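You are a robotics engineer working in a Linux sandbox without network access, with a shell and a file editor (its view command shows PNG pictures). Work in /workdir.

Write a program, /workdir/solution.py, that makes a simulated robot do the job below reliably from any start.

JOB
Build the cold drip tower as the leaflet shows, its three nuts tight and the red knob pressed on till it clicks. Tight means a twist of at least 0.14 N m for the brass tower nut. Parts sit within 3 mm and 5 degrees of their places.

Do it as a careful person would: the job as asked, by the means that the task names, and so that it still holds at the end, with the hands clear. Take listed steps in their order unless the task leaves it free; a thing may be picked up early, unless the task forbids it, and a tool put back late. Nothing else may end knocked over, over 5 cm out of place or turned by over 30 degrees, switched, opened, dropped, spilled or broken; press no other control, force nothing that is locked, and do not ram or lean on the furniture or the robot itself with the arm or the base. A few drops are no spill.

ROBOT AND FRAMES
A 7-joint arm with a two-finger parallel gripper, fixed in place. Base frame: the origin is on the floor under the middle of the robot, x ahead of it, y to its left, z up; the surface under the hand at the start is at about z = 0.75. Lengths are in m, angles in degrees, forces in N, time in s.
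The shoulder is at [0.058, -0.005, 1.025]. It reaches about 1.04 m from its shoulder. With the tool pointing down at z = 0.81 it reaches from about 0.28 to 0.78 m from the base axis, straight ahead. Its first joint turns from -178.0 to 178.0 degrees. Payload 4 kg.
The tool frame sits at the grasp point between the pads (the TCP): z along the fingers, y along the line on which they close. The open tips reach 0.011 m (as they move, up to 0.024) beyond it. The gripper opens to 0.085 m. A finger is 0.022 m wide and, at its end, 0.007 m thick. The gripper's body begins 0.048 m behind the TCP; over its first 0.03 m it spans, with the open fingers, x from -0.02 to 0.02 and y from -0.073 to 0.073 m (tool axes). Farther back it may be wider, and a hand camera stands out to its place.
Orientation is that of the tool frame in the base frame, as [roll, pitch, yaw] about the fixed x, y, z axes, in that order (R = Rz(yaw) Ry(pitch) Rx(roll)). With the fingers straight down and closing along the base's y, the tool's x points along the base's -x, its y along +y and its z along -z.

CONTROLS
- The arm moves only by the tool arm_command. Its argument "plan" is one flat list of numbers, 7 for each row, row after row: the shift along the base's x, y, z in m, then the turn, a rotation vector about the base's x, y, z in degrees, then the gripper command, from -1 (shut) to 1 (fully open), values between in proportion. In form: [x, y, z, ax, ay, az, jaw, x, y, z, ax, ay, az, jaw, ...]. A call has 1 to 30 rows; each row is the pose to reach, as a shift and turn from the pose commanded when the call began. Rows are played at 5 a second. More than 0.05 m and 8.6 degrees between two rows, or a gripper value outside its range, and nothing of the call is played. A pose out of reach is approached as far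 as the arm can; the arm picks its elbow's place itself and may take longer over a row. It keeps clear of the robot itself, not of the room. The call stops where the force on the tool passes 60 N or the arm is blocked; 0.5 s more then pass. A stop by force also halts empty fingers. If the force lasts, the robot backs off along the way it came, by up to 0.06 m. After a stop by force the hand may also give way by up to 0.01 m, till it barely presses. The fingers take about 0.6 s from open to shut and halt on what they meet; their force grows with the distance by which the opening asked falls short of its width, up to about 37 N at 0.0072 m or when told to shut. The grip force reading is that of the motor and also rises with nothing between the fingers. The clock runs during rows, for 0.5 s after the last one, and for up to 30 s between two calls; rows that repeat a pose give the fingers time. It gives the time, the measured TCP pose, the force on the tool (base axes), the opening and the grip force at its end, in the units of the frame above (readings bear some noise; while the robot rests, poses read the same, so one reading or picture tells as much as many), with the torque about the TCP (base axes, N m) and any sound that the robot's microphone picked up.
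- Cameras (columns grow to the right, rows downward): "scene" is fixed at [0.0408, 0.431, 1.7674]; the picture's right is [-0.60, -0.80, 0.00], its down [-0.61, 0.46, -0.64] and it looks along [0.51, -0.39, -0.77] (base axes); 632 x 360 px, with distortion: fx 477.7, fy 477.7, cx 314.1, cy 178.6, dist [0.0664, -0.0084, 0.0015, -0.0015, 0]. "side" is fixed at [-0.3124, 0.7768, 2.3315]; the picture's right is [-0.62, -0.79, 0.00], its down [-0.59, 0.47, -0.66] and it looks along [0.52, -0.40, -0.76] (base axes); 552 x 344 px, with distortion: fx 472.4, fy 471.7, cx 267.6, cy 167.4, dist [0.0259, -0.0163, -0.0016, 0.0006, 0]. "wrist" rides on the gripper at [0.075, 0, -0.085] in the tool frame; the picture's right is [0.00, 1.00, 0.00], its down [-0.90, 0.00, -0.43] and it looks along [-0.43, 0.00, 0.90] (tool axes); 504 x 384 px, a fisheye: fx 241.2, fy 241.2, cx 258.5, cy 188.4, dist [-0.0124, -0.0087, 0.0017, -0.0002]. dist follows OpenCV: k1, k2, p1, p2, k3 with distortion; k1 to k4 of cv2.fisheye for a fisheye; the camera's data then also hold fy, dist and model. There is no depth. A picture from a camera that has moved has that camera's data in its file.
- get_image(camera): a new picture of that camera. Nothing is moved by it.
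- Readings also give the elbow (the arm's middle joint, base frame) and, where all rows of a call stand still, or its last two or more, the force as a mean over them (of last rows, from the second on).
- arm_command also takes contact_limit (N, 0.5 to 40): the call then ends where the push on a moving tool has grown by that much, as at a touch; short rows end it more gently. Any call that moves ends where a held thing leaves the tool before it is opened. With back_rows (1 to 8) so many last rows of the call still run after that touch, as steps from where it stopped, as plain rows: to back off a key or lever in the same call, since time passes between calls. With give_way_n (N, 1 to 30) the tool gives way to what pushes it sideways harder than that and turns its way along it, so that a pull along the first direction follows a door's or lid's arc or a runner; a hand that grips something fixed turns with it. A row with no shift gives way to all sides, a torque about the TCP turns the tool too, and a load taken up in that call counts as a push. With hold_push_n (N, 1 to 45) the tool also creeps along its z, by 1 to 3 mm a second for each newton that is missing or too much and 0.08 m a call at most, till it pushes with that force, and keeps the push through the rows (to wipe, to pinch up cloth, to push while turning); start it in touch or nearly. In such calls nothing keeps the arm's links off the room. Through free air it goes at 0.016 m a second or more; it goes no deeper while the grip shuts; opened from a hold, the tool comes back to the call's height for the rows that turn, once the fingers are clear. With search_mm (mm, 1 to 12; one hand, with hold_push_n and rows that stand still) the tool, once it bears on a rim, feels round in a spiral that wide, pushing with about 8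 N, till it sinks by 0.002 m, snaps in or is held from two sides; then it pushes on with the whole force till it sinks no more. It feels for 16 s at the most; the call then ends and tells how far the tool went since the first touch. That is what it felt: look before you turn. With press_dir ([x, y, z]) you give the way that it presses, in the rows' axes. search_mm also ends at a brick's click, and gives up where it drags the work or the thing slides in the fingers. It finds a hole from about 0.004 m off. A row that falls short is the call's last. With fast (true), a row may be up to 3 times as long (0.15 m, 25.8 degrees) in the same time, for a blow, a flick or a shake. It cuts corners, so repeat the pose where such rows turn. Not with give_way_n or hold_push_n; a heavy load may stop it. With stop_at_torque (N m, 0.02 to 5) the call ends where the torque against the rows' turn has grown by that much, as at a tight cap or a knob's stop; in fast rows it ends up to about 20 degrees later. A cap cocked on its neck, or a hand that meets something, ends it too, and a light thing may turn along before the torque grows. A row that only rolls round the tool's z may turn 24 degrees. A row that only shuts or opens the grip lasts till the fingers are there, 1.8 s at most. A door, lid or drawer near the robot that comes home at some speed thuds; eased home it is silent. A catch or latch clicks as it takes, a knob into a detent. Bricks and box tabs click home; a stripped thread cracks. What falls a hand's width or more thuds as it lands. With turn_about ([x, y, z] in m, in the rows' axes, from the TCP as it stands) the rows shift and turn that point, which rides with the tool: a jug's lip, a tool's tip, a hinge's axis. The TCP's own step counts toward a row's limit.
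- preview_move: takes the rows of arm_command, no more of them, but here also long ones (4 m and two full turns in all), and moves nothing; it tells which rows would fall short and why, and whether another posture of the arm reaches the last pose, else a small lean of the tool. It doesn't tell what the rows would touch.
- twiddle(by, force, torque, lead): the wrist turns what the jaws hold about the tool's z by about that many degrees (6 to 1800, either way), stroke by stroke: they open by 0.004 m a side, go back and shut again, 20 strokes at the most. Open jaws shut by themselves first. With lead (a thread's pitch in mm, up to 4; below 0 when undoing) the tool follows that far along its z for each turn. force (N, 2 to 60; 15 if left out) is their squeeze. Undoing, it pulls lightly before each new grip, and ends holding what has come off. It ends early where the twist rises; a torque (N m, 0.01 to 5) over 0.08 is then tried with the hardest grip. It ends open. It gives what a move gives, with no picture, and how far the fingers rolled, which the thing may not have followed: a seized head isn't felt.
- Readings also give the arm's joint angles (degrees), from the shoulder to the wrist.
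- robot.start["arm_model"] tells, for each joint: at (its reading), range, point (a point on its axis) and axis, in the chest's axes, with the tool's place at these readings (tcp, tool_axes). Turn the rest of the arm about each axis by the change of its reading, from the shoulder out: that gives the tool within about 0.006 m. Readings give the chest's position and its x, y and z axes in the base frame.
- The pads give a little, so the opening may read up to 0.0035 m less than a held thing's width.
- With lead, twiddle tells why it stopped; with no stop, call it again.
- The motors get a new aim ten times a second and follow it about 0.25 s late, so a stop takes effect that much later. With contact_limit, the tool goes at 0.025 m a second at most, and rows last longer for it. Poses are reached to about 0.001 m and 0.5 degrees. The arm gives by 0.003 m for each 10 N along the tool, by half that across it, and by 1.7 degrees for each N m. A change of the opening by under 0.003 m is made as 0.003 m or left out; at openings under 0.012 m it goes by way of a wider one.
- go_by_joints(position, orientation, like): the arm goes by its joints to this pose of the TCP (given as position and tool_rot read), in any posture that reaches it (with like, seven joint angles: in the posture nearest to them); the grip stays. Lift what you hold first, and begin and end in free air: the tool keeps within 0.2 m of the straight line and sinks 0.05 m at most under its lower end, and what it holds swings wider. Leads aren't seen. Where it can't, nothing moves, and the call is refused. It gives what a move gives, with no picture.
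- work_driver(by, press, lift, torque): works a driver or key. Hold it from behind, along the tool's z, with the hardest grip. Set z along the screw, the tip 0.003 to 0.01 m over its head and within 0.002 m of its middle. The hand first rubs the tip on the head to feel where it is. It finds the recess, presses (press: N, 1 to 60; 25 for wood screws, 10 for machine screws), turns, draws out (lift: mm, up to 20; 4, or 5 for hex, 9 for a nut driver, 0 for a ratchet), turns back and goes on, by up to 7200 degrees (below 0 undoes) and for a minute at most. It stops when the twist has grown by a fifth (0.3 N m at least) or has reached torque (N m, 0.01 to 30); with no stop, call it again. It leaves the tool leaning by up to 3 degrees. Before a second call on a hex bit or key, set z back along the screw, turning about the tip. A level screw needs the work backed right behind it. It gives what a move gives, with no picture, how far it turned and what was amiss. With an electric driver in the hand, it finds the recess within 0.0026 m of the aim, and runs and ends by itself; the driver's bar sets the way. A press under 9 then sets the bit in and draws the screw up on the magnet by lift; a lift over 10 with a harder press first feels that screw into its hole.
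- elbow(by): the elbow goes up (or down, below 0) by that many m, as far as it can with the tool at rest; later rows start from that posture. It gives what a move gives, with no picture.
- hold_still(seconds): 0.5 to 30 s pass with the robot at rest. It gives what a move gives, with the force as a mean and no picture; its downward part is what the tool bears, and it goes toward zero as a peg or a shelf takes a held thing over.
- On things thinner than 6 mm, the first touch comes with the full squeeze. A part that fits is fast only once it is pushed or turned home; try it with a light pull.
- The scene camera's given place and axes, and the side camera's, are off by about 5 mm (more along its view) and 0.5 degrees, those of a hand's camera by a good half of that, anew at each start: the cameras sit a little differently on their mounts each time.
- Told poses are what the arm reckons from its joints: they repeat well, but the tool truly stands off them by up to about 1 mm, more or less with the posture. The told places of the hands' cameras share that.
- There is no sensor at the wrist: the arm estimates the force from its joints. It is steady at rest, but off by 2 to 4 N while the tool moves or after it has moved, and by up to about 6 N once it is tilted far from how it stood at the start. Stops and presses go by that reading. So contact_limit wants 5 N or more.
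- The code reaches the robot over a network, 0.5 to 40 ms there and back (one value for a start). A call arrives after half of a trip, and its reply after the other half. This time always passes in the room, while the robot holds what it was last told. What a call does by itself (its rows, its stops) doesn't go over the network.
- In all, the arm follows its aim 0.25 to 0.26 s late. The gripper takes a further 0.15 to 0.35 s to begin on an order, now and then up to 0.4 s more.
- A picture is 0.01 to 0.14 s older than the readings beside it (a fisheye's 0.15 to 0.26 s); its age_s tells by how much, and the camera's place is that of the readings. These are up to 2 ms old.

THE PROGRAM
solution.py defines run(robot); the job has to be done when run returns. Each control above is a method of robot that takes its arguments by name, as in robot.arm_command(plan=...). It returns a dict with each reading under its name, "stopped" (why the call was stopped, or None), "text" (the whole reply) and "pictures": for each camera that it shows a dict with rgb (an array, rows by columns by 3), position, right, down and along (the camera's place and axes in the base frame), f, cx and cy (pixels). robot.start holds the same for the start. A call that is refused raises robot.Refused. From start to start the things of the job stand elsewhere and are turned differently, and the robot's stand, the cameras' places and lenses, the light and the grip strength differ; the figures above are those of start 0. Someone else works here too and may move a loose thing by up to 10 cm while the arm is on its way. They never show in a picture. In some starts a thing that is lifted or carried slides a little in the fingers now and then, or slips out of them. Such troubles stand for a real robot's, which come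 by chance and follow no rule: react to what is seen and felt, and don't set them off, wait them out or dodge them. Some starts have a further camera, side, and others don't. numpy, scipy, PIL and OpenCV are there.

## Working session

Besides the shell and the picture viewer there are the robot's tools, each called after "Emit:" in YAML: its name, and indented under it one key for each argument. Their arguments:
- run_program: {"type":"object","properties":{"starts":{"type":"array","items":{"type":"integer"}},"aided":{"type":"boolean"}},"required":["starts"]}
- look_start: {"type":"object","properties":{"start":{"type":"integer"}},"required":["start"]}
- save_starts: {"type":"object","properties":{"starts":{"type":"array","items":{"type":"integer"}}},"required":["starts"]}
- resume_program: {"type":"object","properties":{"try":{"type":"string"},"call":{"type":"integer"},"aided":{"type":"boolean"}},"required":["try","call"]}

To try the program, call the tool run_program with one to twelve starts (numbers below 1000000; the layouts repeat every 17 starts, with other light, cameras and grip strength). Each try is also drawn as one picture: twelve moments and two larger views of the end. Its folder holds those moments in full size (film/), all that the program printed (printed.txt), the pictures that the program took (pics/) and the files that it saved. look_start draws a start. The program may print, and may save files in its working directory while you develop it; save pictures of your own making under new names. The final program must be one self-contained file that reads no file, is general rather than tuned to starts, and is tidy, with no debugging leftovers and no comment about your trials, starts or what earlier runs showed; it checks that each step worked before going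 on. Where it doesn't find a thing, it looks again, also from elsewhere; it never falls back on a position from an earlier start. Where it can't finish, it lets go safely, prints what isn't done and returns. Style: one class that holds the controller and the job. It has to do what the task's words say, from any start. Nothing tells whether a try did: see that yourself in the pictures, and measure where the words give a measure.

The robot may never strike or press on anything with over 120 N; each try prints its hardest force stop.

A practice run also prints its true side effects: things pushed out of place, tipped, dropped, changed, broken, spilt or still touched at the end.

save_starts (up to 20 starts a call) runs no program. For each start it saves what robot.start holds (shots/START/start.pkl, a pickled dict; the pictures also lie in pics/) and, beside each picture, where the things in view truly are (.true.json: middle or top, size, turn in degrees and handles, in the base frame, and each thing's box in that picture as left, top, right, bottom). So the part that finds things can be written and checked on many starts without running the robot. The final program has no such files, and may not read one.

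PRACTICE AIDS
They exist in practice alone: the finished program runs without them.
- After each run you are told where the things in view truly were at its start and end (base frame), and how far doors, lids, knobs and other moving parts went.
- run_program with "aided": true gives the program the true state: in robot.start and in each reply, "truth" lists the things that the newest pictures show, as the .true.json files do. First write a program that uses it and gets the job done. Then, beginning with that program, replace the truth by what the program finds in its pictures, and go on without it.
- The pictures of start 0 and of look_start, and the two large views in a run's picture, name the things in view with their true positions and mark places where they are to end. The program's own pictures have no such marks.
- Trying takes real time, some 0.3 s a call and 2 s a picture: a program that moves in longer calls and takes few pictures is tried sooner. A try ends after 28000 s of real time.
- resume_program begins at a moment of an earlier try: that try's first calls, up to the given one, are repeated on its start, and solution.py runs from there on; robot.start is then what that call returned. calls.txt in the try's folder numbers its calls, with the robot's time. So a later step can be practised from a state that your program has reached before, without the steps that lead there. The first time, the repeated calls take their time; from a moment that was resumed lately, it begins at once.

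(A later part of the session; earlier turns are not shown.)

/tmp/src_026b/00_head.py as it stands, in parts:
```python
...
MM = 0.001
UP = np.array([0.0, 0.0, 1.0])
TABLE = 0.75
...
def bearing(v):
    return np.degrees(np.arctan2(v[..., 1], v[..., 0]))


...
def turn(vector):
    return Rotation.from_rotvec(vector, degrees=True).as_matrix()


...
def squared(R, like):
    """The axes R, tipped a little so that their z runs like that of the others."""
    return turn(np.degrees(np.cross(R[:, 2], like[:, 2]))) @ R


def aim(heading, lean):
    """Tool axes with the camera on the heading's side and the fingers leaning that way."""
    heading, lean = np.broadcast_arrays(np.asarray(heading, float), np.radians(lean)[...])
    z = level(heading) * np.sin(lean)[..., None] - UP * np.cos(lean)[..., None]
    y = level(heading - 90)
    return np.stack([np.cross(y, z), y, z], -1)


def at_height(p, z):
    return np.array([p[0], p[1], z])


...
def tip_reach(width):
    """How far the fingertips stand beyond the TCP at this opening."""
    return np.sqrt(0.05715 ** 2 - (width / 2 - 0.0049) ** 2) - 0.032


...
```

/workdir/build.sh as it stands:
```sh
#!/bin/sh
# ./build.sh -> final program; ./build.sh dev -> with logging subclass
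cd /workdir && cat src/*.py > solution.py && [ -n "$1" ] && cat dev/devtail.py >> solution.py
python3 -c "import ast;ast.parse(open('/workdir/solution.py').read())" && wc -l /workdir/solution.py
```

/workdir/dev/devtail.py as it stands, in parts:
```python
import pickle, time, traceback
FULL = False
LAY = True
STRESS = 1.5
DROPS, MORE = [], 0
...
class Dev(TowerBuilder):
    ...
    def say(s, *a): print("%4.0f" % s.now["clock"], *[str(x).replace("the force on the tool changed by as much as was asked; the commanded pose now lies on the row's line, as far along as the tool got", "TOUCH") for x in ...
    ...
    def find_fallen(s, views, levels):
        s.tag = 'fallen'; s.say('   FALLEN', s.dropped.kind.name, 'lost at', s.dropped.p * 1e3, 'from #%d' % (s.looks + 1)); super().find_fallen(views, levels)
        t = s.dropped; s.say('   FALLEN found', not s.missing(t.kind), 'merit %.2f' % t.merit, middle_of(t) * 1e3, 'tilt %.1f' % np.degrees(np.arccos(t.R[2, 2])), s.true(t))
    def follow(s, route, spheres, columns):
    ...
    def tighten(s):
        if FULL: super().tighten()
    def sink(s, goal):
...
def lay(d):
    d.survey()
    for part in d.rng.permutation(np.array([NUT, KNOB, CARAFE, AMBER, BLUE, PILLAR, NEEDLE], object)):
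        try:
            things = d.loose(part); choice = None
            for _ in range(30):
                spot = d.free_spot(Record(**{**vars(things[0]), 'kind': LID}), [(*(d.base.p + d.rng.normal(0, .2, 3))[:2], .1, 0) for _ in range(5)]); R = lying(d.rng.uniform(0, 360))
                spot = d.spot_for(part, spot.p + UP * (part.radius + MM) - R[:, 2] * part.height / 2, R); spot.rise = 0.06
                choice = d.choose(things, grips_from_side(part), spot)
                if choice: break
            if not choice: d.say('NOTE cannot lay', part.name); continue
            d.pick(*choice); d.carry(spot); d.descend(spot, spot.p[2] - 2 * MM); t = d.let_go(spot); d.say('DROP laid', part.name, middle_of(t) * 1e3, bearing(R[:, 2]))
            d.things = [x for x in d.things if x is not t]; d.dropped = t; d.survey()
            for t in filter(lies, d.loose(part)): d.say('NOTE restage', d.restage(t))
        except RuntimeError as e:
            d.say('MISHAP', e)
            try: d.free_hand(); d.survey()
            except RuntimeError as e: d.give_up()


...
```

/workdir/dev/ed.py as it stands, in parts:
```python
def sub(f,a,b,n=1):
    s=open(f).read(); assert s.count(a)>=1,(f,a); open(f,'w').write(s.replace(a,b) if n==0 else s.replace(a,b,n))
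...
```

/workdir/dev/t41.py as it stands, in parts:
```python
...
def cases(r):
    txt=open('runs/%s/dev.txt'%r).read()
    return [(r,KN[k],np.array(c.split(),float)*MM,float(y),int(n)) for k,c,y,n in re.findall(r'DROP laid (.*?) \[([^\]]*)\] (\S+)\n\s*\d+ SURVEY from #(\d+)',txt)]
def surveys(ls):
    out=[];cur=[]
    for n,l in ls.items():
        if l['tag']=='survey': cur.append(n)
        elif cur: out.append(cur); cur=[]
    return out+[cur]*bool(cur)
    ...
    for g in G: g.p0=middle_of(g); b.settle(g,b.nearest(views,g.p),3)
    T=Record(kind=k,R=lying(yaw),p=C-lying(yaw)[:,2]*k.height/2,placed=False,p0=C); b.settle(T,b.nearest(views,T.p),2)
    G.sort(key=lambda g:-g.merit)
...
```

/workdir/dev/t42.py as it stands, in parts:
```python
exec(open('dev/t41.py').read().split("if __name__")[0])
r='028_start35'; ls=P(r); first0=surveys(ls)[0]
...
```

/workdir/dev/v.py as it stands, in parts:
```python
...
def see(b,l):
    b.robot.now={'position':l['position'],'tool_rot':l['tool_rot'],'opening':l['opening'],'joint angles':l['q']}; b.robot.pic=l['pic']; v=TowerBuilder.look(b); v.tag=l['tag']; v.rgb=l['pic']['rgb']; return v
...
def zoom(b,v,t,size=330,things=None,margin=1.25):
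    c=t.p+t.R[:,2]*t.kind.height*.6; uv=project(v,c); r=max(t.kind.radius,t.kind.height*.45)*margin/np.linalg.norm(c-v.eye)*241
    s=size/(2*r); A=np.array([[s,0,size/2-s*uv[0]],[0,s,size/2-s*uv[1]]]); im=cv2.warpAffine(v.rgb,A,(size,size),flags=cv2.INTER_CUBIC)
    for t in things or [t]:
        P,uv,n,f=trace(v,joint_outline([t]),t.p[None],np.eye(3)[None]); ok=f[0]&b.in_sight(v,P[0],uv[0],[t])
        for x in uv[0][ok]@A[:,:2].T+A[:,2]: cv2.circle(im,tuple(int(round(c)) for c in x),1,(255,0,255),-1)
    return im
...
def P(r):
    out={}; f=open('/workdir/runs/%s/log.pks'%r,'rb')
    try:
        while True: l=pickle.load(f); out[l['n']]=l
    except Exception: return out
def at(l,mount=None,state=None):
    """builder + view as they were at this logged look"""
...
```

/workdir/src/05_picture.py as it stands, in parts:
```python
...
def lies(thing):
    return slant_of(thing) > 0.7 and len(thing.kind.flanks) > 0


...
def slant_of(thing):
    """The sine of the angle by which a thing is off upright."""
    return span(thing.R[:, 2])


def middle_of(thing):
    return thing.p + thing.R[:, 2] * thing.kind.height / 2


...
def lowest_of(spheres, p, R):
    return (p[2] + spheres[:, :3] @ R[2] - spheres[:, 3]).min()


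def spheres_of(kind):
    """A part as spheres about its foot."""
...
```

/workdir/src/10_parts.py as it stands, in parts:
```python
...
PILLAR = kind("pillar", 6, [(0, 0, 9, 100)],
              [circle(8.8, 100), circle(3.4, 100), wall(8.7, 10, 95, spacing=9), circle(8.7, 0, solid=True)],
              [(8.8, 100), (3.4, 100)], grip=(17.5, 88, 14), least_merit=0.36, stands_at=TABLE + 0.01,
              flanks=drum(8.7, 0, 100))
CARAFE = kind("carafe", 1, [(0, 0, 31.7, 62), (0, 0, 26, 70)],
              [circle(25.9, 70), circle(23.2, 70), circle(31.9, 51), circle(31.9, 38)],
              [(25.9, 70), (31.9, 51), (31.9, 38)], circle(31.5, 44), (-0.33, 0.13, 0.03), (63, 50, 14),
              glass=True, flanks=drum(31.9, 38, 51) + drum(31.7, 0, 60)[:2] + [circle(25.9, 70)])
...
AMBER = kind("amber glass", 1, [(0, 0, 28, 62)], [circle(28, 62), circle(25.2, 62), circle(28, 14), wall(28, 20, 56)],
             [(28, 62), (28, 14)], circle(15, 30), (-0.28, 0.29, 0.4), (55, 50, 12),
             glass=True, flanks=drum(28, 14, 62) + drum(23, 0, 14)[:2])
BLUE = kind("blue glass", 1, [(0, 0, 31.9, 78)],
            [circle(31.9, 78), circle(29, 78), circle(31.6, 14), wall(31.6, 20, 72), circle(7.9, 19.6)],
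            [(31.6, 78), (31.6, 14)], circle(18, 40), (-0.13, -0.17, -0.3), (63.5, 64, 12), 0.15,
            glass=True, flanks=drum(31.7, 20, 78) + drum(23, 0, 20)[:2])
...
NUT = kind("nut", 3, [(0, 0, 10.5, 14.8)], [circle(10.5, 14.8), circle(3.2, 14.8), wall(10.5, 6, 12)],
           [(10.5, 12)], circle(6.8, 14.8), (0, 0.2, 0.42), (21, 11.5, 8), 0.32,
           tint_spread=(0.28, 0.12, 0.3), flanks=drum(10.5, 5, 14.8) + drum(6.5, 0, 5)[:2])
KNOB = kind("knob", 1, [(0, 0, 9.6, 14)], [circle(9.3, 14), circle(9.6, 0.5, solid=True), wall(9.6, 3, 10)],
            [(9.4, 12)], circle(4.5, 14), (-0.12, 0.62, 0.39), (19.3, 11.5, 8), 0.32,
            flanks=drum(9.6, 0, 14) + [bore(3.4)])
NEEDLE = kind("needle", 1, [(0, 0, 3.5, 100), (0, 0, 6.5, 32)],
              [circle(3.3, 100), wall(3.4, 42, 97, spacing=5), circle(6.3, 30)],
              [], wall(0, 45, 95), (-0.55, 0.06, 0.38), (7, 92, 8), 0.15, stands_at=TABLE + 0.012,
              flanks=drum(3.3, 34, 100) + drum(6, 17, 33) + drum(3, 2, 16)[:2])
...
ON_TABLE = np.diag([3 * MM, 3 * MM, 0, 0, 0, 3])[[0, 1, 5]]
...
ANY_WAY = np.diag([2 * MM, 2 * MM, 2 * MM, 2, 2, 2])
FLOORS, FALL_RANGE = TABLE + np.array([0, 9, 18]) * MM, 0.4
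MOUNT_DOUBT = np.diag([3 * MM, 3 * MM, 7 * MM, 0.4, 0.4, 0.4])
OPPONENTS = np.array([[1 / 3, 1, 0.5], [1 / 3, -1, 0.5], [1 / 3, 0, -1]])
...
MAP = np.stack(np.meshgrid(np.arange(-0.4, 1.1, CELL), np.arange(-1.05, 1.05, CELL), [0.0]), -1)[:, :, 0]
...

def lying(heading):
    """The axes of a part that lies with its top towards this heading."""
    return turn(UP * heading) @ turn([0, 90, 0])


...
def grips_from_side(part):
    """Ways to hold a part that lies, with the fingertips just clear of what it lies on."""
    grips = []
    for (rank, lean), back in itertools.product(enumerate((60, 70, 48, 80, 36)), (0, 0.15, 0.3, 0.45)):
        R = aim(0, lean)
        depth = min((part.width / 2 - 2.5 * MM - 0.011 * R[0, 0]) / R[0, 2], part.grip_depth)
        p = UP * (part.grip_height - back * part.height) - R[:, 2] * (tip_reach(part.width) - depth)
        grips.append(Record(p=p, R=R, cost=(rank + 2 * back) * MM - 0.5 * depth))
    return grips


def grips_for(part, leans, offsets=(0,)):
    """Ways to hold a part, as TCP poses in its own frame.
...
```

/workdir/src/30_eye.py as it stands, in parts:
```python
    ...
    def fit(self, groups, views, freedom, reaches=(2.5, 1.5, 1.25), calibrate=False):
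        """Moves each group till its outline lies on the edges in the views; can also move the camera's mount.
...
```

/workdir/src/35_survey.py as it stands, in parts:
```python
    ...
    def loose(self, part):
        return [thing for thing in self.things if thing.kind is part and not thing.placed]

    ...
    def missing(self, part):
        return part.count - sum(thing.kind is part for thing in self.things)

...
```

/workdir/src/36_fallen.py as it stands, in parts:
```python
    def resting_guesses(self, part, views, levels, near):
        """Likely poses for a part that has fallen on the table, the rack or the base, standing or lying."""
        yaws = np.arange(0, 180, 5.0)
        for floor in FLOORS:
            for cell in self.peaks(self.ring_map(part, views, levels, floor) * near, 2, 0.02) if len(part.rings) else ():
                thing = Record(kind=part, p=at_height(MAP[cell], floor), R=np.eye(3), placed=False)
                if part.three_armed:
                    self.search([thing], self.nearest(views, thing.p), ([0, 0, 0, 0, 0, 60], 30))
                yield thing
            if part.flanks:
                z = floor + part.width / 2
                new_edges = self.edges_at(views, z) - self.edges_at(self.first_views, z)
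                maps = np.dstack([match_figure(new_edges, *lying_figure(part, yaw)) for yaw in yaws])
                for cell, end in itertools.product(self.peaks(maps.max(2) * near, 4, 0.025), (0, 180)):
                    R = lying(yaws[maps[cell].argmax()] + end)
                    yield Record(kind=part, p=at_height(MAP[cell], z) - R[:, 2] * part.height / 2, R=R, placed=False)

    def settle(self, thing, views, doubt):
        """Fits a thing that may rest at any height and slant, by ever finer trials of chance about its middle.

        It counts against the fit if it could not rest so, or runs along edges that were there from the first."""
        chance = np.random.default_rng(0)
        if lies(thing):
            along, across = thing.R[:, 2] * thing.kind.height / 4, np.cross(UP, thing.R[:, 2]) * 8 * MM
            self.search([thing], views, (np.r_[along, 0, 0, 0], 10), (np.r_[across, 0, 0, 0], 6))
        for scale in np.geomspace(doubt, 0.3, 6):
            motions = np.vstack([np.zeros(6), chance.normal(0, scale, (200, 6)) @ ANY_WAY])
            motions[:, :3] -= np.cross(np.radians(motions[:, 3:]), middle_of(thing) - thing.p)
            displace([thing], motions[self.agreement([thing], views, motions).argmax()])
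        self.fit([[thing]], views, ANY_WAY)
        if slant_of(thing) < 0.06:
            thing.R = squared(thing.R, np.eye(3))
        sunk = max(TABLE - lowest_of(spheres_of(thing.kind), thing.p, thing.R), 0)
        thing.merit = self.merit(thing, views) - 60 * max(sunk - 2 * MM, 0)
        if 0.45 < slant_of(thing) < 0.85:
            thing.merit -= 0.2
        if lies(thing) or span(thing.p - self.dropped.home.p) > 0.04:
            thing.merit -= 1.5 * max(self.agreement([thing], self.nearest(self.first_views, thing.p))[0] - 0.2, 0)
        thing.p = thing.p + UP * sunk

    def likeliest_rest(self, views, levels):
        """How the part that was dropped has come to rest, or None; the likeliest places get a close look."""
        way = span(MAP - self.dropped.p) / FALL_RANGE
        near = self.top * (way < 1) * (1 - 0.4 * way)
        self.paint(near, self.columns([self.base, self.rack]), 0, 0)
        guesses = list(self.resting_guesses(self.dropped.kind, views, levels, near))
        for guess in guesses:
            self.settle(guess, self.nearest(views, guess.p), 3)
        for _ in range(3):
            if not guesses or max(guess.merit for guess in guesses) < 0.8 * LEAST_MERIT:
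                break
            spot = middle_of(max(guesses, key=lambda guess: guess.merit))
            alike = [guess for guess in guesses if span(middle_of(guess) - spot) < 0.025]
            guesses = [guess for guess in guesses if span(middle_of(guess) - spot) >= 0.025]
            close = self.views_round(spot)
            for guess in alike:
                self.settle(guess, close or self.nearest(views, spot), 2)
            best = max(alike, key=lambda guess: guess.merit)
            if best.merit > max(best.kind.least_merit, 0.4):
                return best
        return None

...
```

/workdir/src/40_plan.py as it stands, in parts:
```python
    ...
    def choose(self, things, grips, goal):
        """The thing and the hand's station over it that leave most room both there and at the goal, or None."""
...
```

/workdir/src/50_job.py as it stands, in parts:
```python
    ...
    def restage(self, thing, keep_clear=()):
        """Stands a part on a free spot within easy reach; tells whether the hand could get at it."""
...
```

```bash
cd /workdir && python3 - <<'E'
exec(open('dev/ed.py').read())
sub('src/10_parts.py','''def lying(heading):
    """The axes of a part that lies with its top towards this heading."""
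    return turn(UP * heading) @ turn([0, 90, 0])
''','''def lying(part, middle, floor, heading):
    """The foot and axes of a part that lies on a floor with its top towards this heading."""
    R = turn(UP * heading) @ turn([0, 90, 0])
    return at_height(middle, floor + part.width / 2) - R[:, 2] * part.height / 2, R
''')
sub('src/36_fallen.py','''                    R = lying(yaws[maps[cell].argmax()] + end)
                    yield Record(kind=part, p=at_height(MAP[cell], z) - R[:, 2] * part.height / 2, R=R, placed=False)
''','''                    p, R = lying(part, MAP[cell], floor, yaws[maps[cell].argmax()] + end)
                    yield Record(kind=part, p=p, R=R, placed=False)
''')
sub('src/36_fallen.py','''        if slant_of(thing) < 0.06:
            thing.R = squared(thing.R, np.eye(3))
        sunk = max(TABLE - lowest_of(spheres_of(thing.kind), thing.p, thing.R), 0)
''','''        spheres = spheres_of(thing.kind)
        if slant_of(thing) < 0.06:
            thing.R = squared(thing.R, np.eye(3))
        elif lies(thing) and lowest_of(spheres, thing.p, thing.R) < TABLE - 2 * MM:
            thing.p, thing.R = lying(thing.kind, middle_of(thing), TABLE + MM, bearing(thing.R[:, 2]))
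            self.fit([[thing]], views, ON_TABLE)
        sunk = max(TABLE - lowest_of(spheres, thing.p, thing.R), 0)
''')
sub('dev/t41.py','T=Record(kind=k,R=lying(yaw),p=C-lying(yaw)[:,2]*k.height/2,placed=False,p0=C)','pp,RR=lying(k,C,TABLE,yaw); T=Record(kind=k,R=RR,p=pp,placed=False,p0=C)')
sub('dev/devtail.py','; R = lying(d.rng.uniform(0, 360))','; R = lying(part, spot.p, TABLE, d.rng.uniform(0, 360))[1]')
sub('dev/devtail.py','d.rng.permutation(np.array([NUT, KNOB, CARAFE, AMBER, BLUE, PILLAR, NEEDLE], object))','[KNOB, NUT, CARAFE, BLUE, NUT, KNOB, NEEDLE]')
sub('dev/devtail.py',"choice = d.choose(things, grips_from_side(part), spot)","choice = d.choose(things, grips_from_side(part) if part is not NEEDLE else grips_for(part, (50, 60, 70)), spot)")
sub('dev/devtail.py',"for t in filter(lies, d.loose(part)): d.say('NOTE restage', d.restage(t))","for t in filter(lies, d.loose(part)): d.say('NOTE restage', d.restage(t))\n            d.dropped = None")
sub('dev/devtail.py',"'merit %.2f' % t.merit, middle_of(t)","'merit %.2f' % t.merit, 'yaw %.0f' % bearing(t.R[:, 2]), middle_of(t)")
sub('dev/devtail.py',"t = s.dropped; s.say('   FALLEN found', not s.missing(t.kind)","t = s.dropped; s.say('   FALLEN found', any(x is t for x in s.things)")
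sub('dev/devtail.py',"STRESS = 1.5","STRESS = 0")
E
(python3 dev/t41.py needle 1 > /tmp/o1 2>&1 &  python3 dev/t41.py pillar 2 > /tmp/o2 2>&1; wait); cat /tmp/o1 /tmp/o2 | awk '/^028/{n=0} n++<4||/TRUE|nearest/'; ./build.sh dev
```

```text
028_start35 needle 40 52 yaw -23 93
       0.57 agree 0.57 err [-0. -1. -0.] tilt 90 yaw -24 [0.23 0.15 0.07]
       0.57 agree 0.57 err [-0. -1. -0.] tilt 90 yaw -24 [0.23 0.15 0.07]
       0.57 agree 0.57 err [-0. -1. -0.] tilt 90 yaw -24 [0.23 0.15 0.07]
  TRUE 0.57 agree 0.57 err [ 0. -2. -0.] tilt 90 yaw -24 [0.22 0.15 0.08]
   nearest guess 1
028_start35 pillar 101 113 yaw -136 99
       0.66 agree 0.64 err [0. 0. 0.] tilt 82 yaw -69 None
       0.66 agree 0.64 err [0. 0. 0.] tilt 82 yaw -69 None
       0.66 agree 0.64 err [0. 0. 0.] tilt 83 yaw -69 None
  TRUE 0.13 agree 0.10 err [12. 24.  6.] tilt 90 yaw -139 None
   nearest guess 1
028_start37 pillar 117 129 yaw 112 90
       0.75 agree 0.74 err [ 1.  0. -1.] tilt 89 yaw 112 None
       0.75 agree 0.74 err [ 1.  0. -2.] tilt 89 yaw 112 None
       0.75 agree 0.74 err [ 1.  0. -2.] tilt 89 yaw 112 None
  TRUE 0.75 agree 0.74 err [ 1.  0. -2.] tilt 89 yaw 112 None
   nearest guess 1
1715 /workdir/solution.py
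```

```bash
cd /workdir && sed -i 's/UP \* (part.radius + MM) - R/UP * (part.radius + MM + 0.014 * (part is NEEDLE)) - R/' dev/devtail.py && ./build.sh dev
```

```text
1715 /workdir/solution.py
```

Emit:
run_program:
  starts: [45,47]
  aided: true

```text
start 45: the program ran to its end; ended at 1505 s after 842 calls; force stops 0; side effects: drip nut2 on the floor; picture: runs/029_start45/film.png
truly, at the start (base frame, m): tower base middle [0.344, -0.308, 0.877], turned -131.0 degrees; wooden pillar middle [0.504, -0.111, 0.81], turned -101.0 degrees; wooden pillar middle [0.555, -0.121, 0.81], turned -101.0 degrees; wooden pillar middle [0.495, -0.16, 0.81], turned -101.0 degrees; ring shelf middle [0.779, -0.122, 0.756], turned 89.0 degrees; wooden pillar middle [0.546, -0.17, 0.81], turned -101.0 degrees; wooden pillar middle [0.485, -0.209, 0.81], turned -101.0 degrees; wooden pillar middle [0.536, -0.219, 0.81], turned -101.0 degrees; ring shelf middle [0.685, -0.375, 0.756], turned 161.0 degrees; banded carafe middle [0.249, -0.43, 0.785], turned 29.0 degrees; carafe funnel middle [0.079, -0.395, 0.758], turned -70.0 degrees; amber grounds glass middle [0.31, -0.527, 0.781], turned -135.0 degrees; steel filter middle [0.203, -0.848, 0.777], turned -178.0 degrees; spreader dish middle [0.409, -0.571, 0.757], turned -98.0 degrees; blue water glass middle [-0.003, -0.476, 0.789], turned -164.0 degrees; valve needle middle [0.502, -0.261, 0.812], turned -101.0 degrees
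truly, at the end (base frame, m): tower base middle [0.344, -0.308, 0.877], turned -131.0 degrees; wooden pillar middle [0.504, -0.111, 0.81], turned -101.0 degrees; wooden pillar middle [0.555, -0.121, 0.81], turned -101.0 degrees; wooden pillar middle [0.495, -0.16, 0.81], turned -101.0 degrees; ring shelf middle [0.779, -0.122, 0.756], turned 89.0 degrees; wooden pillar middle [0.546, -0.17, 0.81], turned -101.0 degrees; wooden pillar middle [0.485, -0.209, 0.81], turned -101.0 degrees; wooden pillar middle [0.536, -0.219, 0.81], turned -101.0 degrees; ring shelf middle [0.685, -0.375, 0.756], turned 161.0 degrees; banded carafe middle [0.578, 0.087, 0.785], turned 52.0 degrees; carafe funnel middle [0.079, -0.395, 0.758], turned -70.0 degrees; amber grounds glass middle [0.31, -0.527, 0.781], turned -135.0 degrees; steel filter middle [0.203, -0.848, 0.777], turned -178.0 degrees; spreader dish middle [0.409, -0.571, 0.757], turned -98.0 degrees; blue water glass middle [0.197, -0.457, 0.789], turned -69.0 degrees; valve needle middle [-0.053, -0.543, 0.756], turned -115.0 degrees

start 47: the program ran to its end; ended at 1221 s after 715 calls; force stops 0; side effects: none; picture: runs/029_start47/film.png
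truly, at the start (base frame, m): tower base middle [0.487, -0.002, 0.877], turned 0.0 degrees; wooden pillar middle [0.423, 0.268, 0.81], turned -78.0 degrees; wooden pillar middle [0.474, 0.279, 0.81], turned -78.0 degrees; wooden pillar middle [0.433, 0.219, 0.81], turned -78.0 degrees; ring shelf middle [0.398, 0.429, 0.756], turned -98.0 degrees; wooden pillar middle [0.484, 0.23, 0.81], turned -78.0 degrees; wooden pillar middle [0.443, 0.17, 0.81], turned -78.0 degrees; wooden pillar middle [0.494, 0.181, 0.81], turned -78.0 degrees; ring shelf middle [0.792, 0.229, 0.756], turned 21.0 degrees; banded carafe middle [0.731, -0.12, 0.785], turned -57.0 degrees; carafe funnel middle [0.564, -0.205, 0.758], turned -97.0 degrees; amber grounds glass middle [0.466, -0.27, 0.781], turned 125.0 degrees; steel filter middle [0.554, -0.483, 0.777], turned 108.0 degrees; spreader dish middle [0.573, -0.344, 0.757], turned 30.0 degrees; blue water glass middle [0.696, -0.427, 0.789], turned -74.0 degrees; valve needle middle [0.479, 0.129, 0.812], turned -78.0 degrees
truly, at the end (base frame, m): tower base middle [0.491, -0.002, 0.877], turned 3.0 degrees; wooden pillar middle [0.423, 0.268, 0.81], turned -78.0 degrees; wooden pillar middle [0.474, 0.279, 0.81], turned -78.0 degrees; wooden pillar middle [0.433, 0.219, 0.81], turned -78.0 degrees; ring shelf middle [0.398, 0.429, 0.756], turned -98.0 degrees; wooden pillar middle [0.484, 0.23, 0.81], turned -78.0 degrees; wooden pillar middle [0.443, 0.17, 0.81], turned -78.0 degrees; wooden pillar middle [0.494, 0.181, 0.81], turned -78.0 degrees; ring shelf middle [0.792, 0.229, 0.756], turned 21.0 degrees; banded carafe middle [0.366, -0.41, 0.785], turned -48.0 degrees; carafe funnel middle [0.564, -0.205, 0.758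], turned -97.0 degrees; amber grounds glass middle [0.466, -0.27, 0.781], turned 125.0 degrees; steel filter middle [0.554, -0.483, 0.777], turned 108.0 degrees; spreader dish middle [0.573, -0.344, 0.757], turned 30.0 degrees; blue water glass middle [0.623, 0.142, 0.789], turned -178.0 degrees; valve needle middle [0.479, 0.129, 0.812], turned -78.0 degrees
```

```bash
cd /workdir && for r in 45 47; do echo == $r; grep -E "DROP|FALLEN f|MISHAP|NOTE|PICK|sink" runs/029_start$r/dev.txt | sed 's/ *real.*//; s/ gap.*//; s/ F \[.*//' | cut -c1-130 | tr -s ' '; done
```

```text
== 45
 77 PICK knob [ 489.1 -405.3] lean 60
 124 DROP laid knob [498. 20. 760.6] -13.635994209733733
 230 FALLEN found True merit 0.68 yaw 0 [498.4 17. 757. ] tilt 0.0 
 230 PICK nut [ 274.7 -686.2] lean 48
 268 DROP laid nut [598. -2. 761.5] 176.3255497630844
 373 FALLEN found True merit 0.47 yaw 176 [598. -5. 760.6] tilt 86.1 
 373 PICK nut [605.4 -5.5] lean -38
 403 MISHAP stopped in row 14: the held thing left the tool; the commanded pose is now the measured one
 530 FALLEN found True merit 0.40 yaw 166 [498.1 16.8 760.6] tilt 86.9 
 530 PICK carafe [ 249.3 -430.4] lean 60
 589 DROP laid carafe [610. -6. 782.7] -53.21782575913915
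 697 FALLEN found True merit 0.55 yaw -54 [612.9 -4.2 783.5] tilt 88.2 TRUE-EST [ 0.1 -0.8 -1.5] tilt 90
 697 PICK carafe [592.1 23.9] lean -28
 737 sink True off [0.5 0.8 4.5]
 741 NOTE restage True
 741 PICK blue glass [ -2.6 -476.8] lean 70
 786 DROP laid blue glass [ 666. -206. 782.9] 144.20628174924886
 900 FALLEN found True merit 0.69 yaw 144 [ 657. -218.3 782.6] tilt 90.2 TRUE-EST [-0. -0.7 -0.6] tilt 90
 900 PICK blue glass [ 688.7 -241. ] lean -20
 952 sink True off [ 0.5 -0.1 2.2]
 957 NOTE restage True
 957 PICK nut [ 87. -590.1] lean 48
 971 MISHAP stopped in row 2: the held thing left the tool; the commanded pose is now the measured one
1079 FALLEN found True merit 0.56 yaw 156 [ 47.2 -581.1 760.2] tilt 89.2 
1079 PICK knob [499.3 16.9] lean 60
1126 DROP laid knob [646. -32. 760.6] -50.52701490872984
1222 FALLEN found True merit 0.67 yaw 0 [648.4 -35. 757. ] tilt 0.0 
1222 PICK needle [ 502.5 -261.6] lean 50
1265 DROP laid needle [ -50. -536. 771.5] -24.18937001932499
1379 FALLEN found True merit 0.67 yaw -30 [ -49.2 -546.3 756. ] tilt 93.1 TRUE-EST [-0.8 1.3 -0. ] tilt 93
1379 PICK needle [ -92.6 -521.7] lean -23
1398 MISHAP stopped in row 2: the held thing left the tool; the commanded pose is now the measured one
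1505 FALLEN found True merit 0.66 yaw -31 [ -52.7 -544. 756. ] tilt 91.2 TRUE-EST [-0.3 1. 0. ] tilt 93
== 47
 82 PICK knob [ 612.3 -133.7] lean 60
 140 DROP laid knob [ 458. -402. 760.6] -172.54141717802793
 234 FALLEN found True merit 0.67 yaw -170 [ 459. -404.2 759.6] tilt 82.8 
 234 PICK knob [ 465.8 -403. ] lean -23
 286 sink True off [ 0.5 -0.2 2. ]
 290 NOTE restage True
 290 PICK nut [ 424.2 -125.1] lean 48
 333 DROP laid nut [ 338. -316. 761.5] 178.07011048140345
 432 FALLEN found True merit 0.48 yaw 179 [ 337.8 -310.9 760.5] tilt 89.9 
 432 PICK nut [ 345.2 -311. ] lean -42
 482 sink True off [0.3 0.1 2.6]
 486 NOTE restage True
 486 PICK carafe [ 729.1 -120.4] lean 60
 526 DROP laid carafe [618. 160. 782.7] -144.2465181936585
 635 FALLEN found True merit 0.55 yaw -144 [621.3 157. 782.6] tilt 88.2 TRUE-EST [-0.3 0. -1.6] tilt 90
 635 PICK carafe [649.7 177.4] lean -28
 694 sink True off [ 0. -0.7 2.4]
 699 NOTE restage True
 699 PICK blue glass [ 695.1 -427.5] lean 70
 731 DROP laid blue glass [ 338. -542. 782.9] 77.7889251704955
 816 FALLEN found True merit 0.55 yaw 79 [ 276.8 -527.7 782.8] tilt 90.0 TRUE-EST [ 2.2 -0.3 -0.8] tilt 90
 816 PICK blue glass [ 269. -565.9] lean -30
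 863 sink True off [-0. -0.1 0.1]
 867 NOTE restage True
 867 PICK nut [ 346. -308.7] lean 48
 911 DROP laid nut [ 662. -134. 761.5] 71.1169834560943
1016 FALLEN found True merit 0.54 yaw 32 [ 663.5 -131.9 758.4] tilt 16.8 
1016 PICK knob [ 466.3 -400.1] lean 60
1057 DROP laid knob [ 336. -542. 760.6] 145.60671424102318
1154 FALLEN found True merit 0.53 yaw 0 [ 335.8 -544.6 757. ] tilt 0.0 
1154 PICK needle [477.8 128.2] lean 50
1170 MISHAP the needle is not where it was seen
```

```bash
cd /workdir && cat > dev/t43.py <<'E'
exec(open('dev/t41.py').read().split("if __name__")[0])
ims=[]
for r in ('029_start45','029_start47'):
  ls=P(r); txt=open('runs/%s/dev.txt'%r).read(); first0=surveys(ls)[0]
  for r,k,C,yaw,first in cases(r):
    if k not in (KNOB,NUT): continue
    ns=[n for n in range(first+13,first+17) if n in ls and ls[n]['tag']=='fallen'][:3]
    b,_=at(ls[ns[0]]); close=[see(b,ls[n]) for n in ns]; b.first_views=[see(b,ls[n]) for n in first0]; b.dropped=Record(home=Record(p=np.zeros(3)))
    C=at_height(ls[ns[0]]['position'],C[2]); G=[]
    for y in (yaw,yaw+180,None):
        p,R=lying(k,C,TABLE,y) if y is not None else (at_height(C,TABLE),np.eye(3))
        g=Record(kind=k,p=p,R=R,placed=False); b.settle(g,close,2); G.append(g)
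    print(r,k.name,ns,'yaw %.0f'%yaw,['%.2f t%.0f y%.0f'%(g.merit,np.degrees(np.arccos(g.R[2,2])),bearing(g.R[:,2])) for g in G])
    ims+=[zoom(b,v,G[0],220,margin=1.8) for v in close]
ims+=[ims[0]*0]*(-len(ims)%6)
cv2.imwrite('/tmp/a.png',np.vstack([np.hstack(ims[i:i+6]) for i in range(0,len(ims),6)])[...,::-1])
E
python3 dev/t43.py
```

```text
029_start45 knob [36, 37, 38] yaw -14 ['0.66 t90 y-13', '0.64 t85 y168', '0.70 t0 y-152']
029_start45 nut [56, 57, 58] yaw 176 ['0.49 t92 y176', '0.39 t83 y-4', '-0.03 tnan y-125']
029_start45 knob [172, 173, 174] yaw -51 ['0.45 t79 y-46', '0.49 t79 y114', '0.77 t4 y-102']
029_start47 knob [35, 36, 37] yaw -173 ['0.67 t83 y-170', '0.60 t93 y9', '0.66 t9 y-9']
029_start47 nut [62, 63, 64] yaw 178 ['0.48 t86 y178', '0.45 t94 y1', '0.33 t7 y136']
029_start47 nut [143, 144, 145] yaw 71 ['0.40 t91 y72', '0.31 t82 y-108', '0.51 t7 y37']
029_start47 knob [164, 165] yaw 146 ['-0.09 t93 y164', '-0.11 t91 y-19', '-1.03 t4 y-99']/workdir/dev/t43.py:13: RuntimeWarning: invalid value encountered in arccos
  print(r,k.name,ns,'yaw %.0f'%yaw,['%.2f t%.0f y%.0f'%(g.merit,np.degrees(np.arccos(g.R[2,2])),bearing(g.R[:,2])) for g in G])
```

View /tmp/a.png

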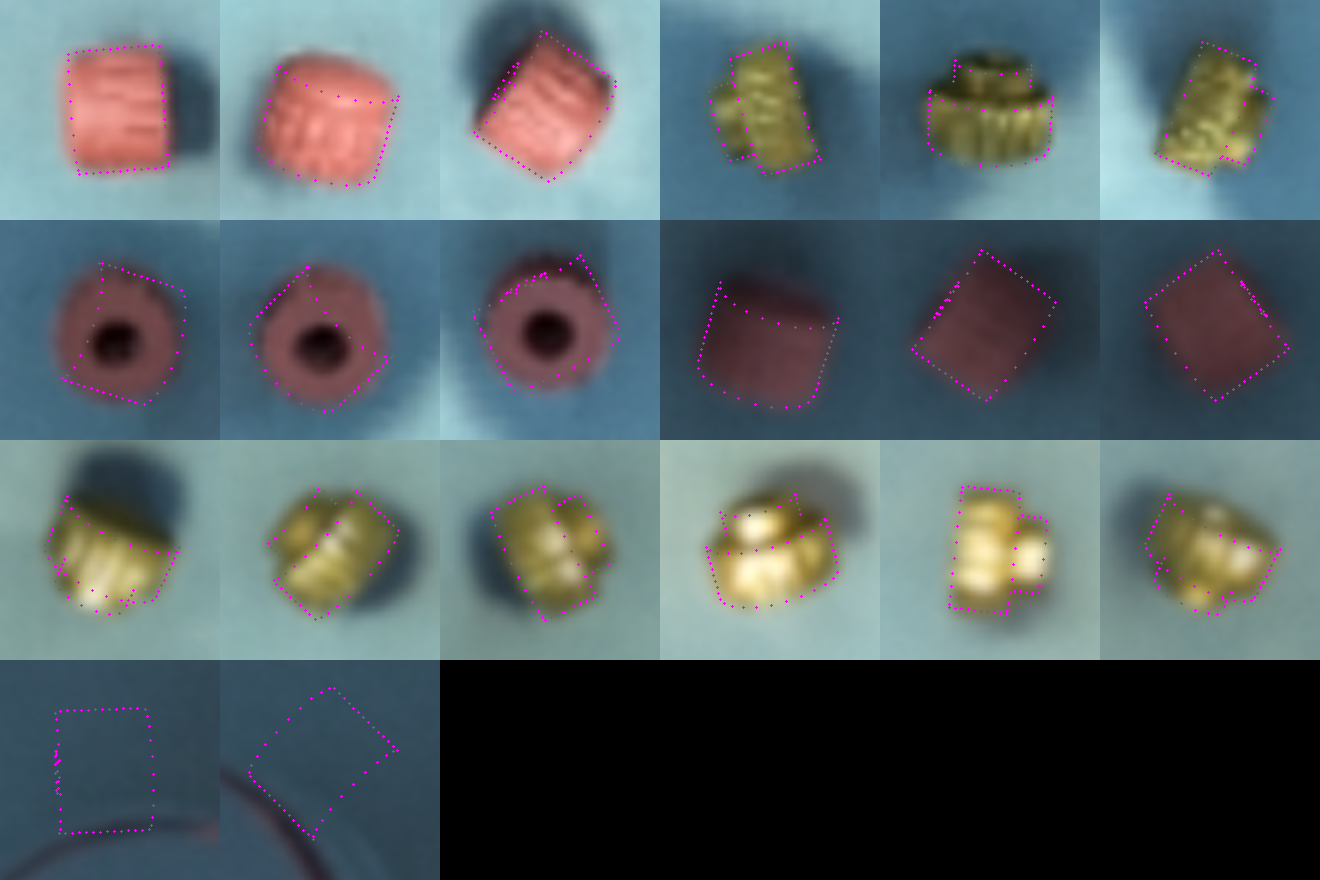

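```bash
cd /workdir && python3 - <<'E'
exec(open('dev/ed.py').read())
sub('src/36_fallen.py','''            best = max(alike, key=lambda guess: guess.merit)
''','''            best = max(alike, key=lambda guess: guess.merit + LYING_ALLOWANCE * lies(guess))
''')
sub('src/10_parts.py','''FLOORS, FALL_RANGE = TABLE + np.array([0, 9, 18]) * MM, 0.4
''','''FLOORS, FALL_RANGE, LYING_ALLOWANCE = TABLE + np.array([0, 9, 18]) * MM, 0.4, 0.14
''')
sub('src/10_parts.py','''        R = aim(0, lean)
        depth = min(''','''        R, height = aim(0, lean), part.grip_height - back * part.height
        depth = min(''')
sub('src/10_parts.py','''        p = UP * (part.grip_height - back * part.height) - R[:, 2] * (tip_reach(part.width) - depth)
        grips.append(Record(p=p, R=R, cost=(rank + 2 * back) * MM - 0.5 * depth))''','''        p = UP * height - R[:, 2] * (tip_reach(part.width) - depth)
        grips.append(Record(p=p, R=R, cost=rank * MM + 0.05 * abs(height - 0.55 * part.height) - 0.5 * depth))''')
sub('dev/devtail.py',"FULL = False","FULL = True")
sub('dev/devtail.py',"LAY = True","LAY = False")
sub('dev/devtail.py',"        if FULL: super().tighten()","        if FULL: super().tighten(); s.say('   NUT', s.now['stopped'], s.now['fingers rolled'], s.faults)")
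E
./build.sh dev
```

```text
1715 /workdir/solution.py
```

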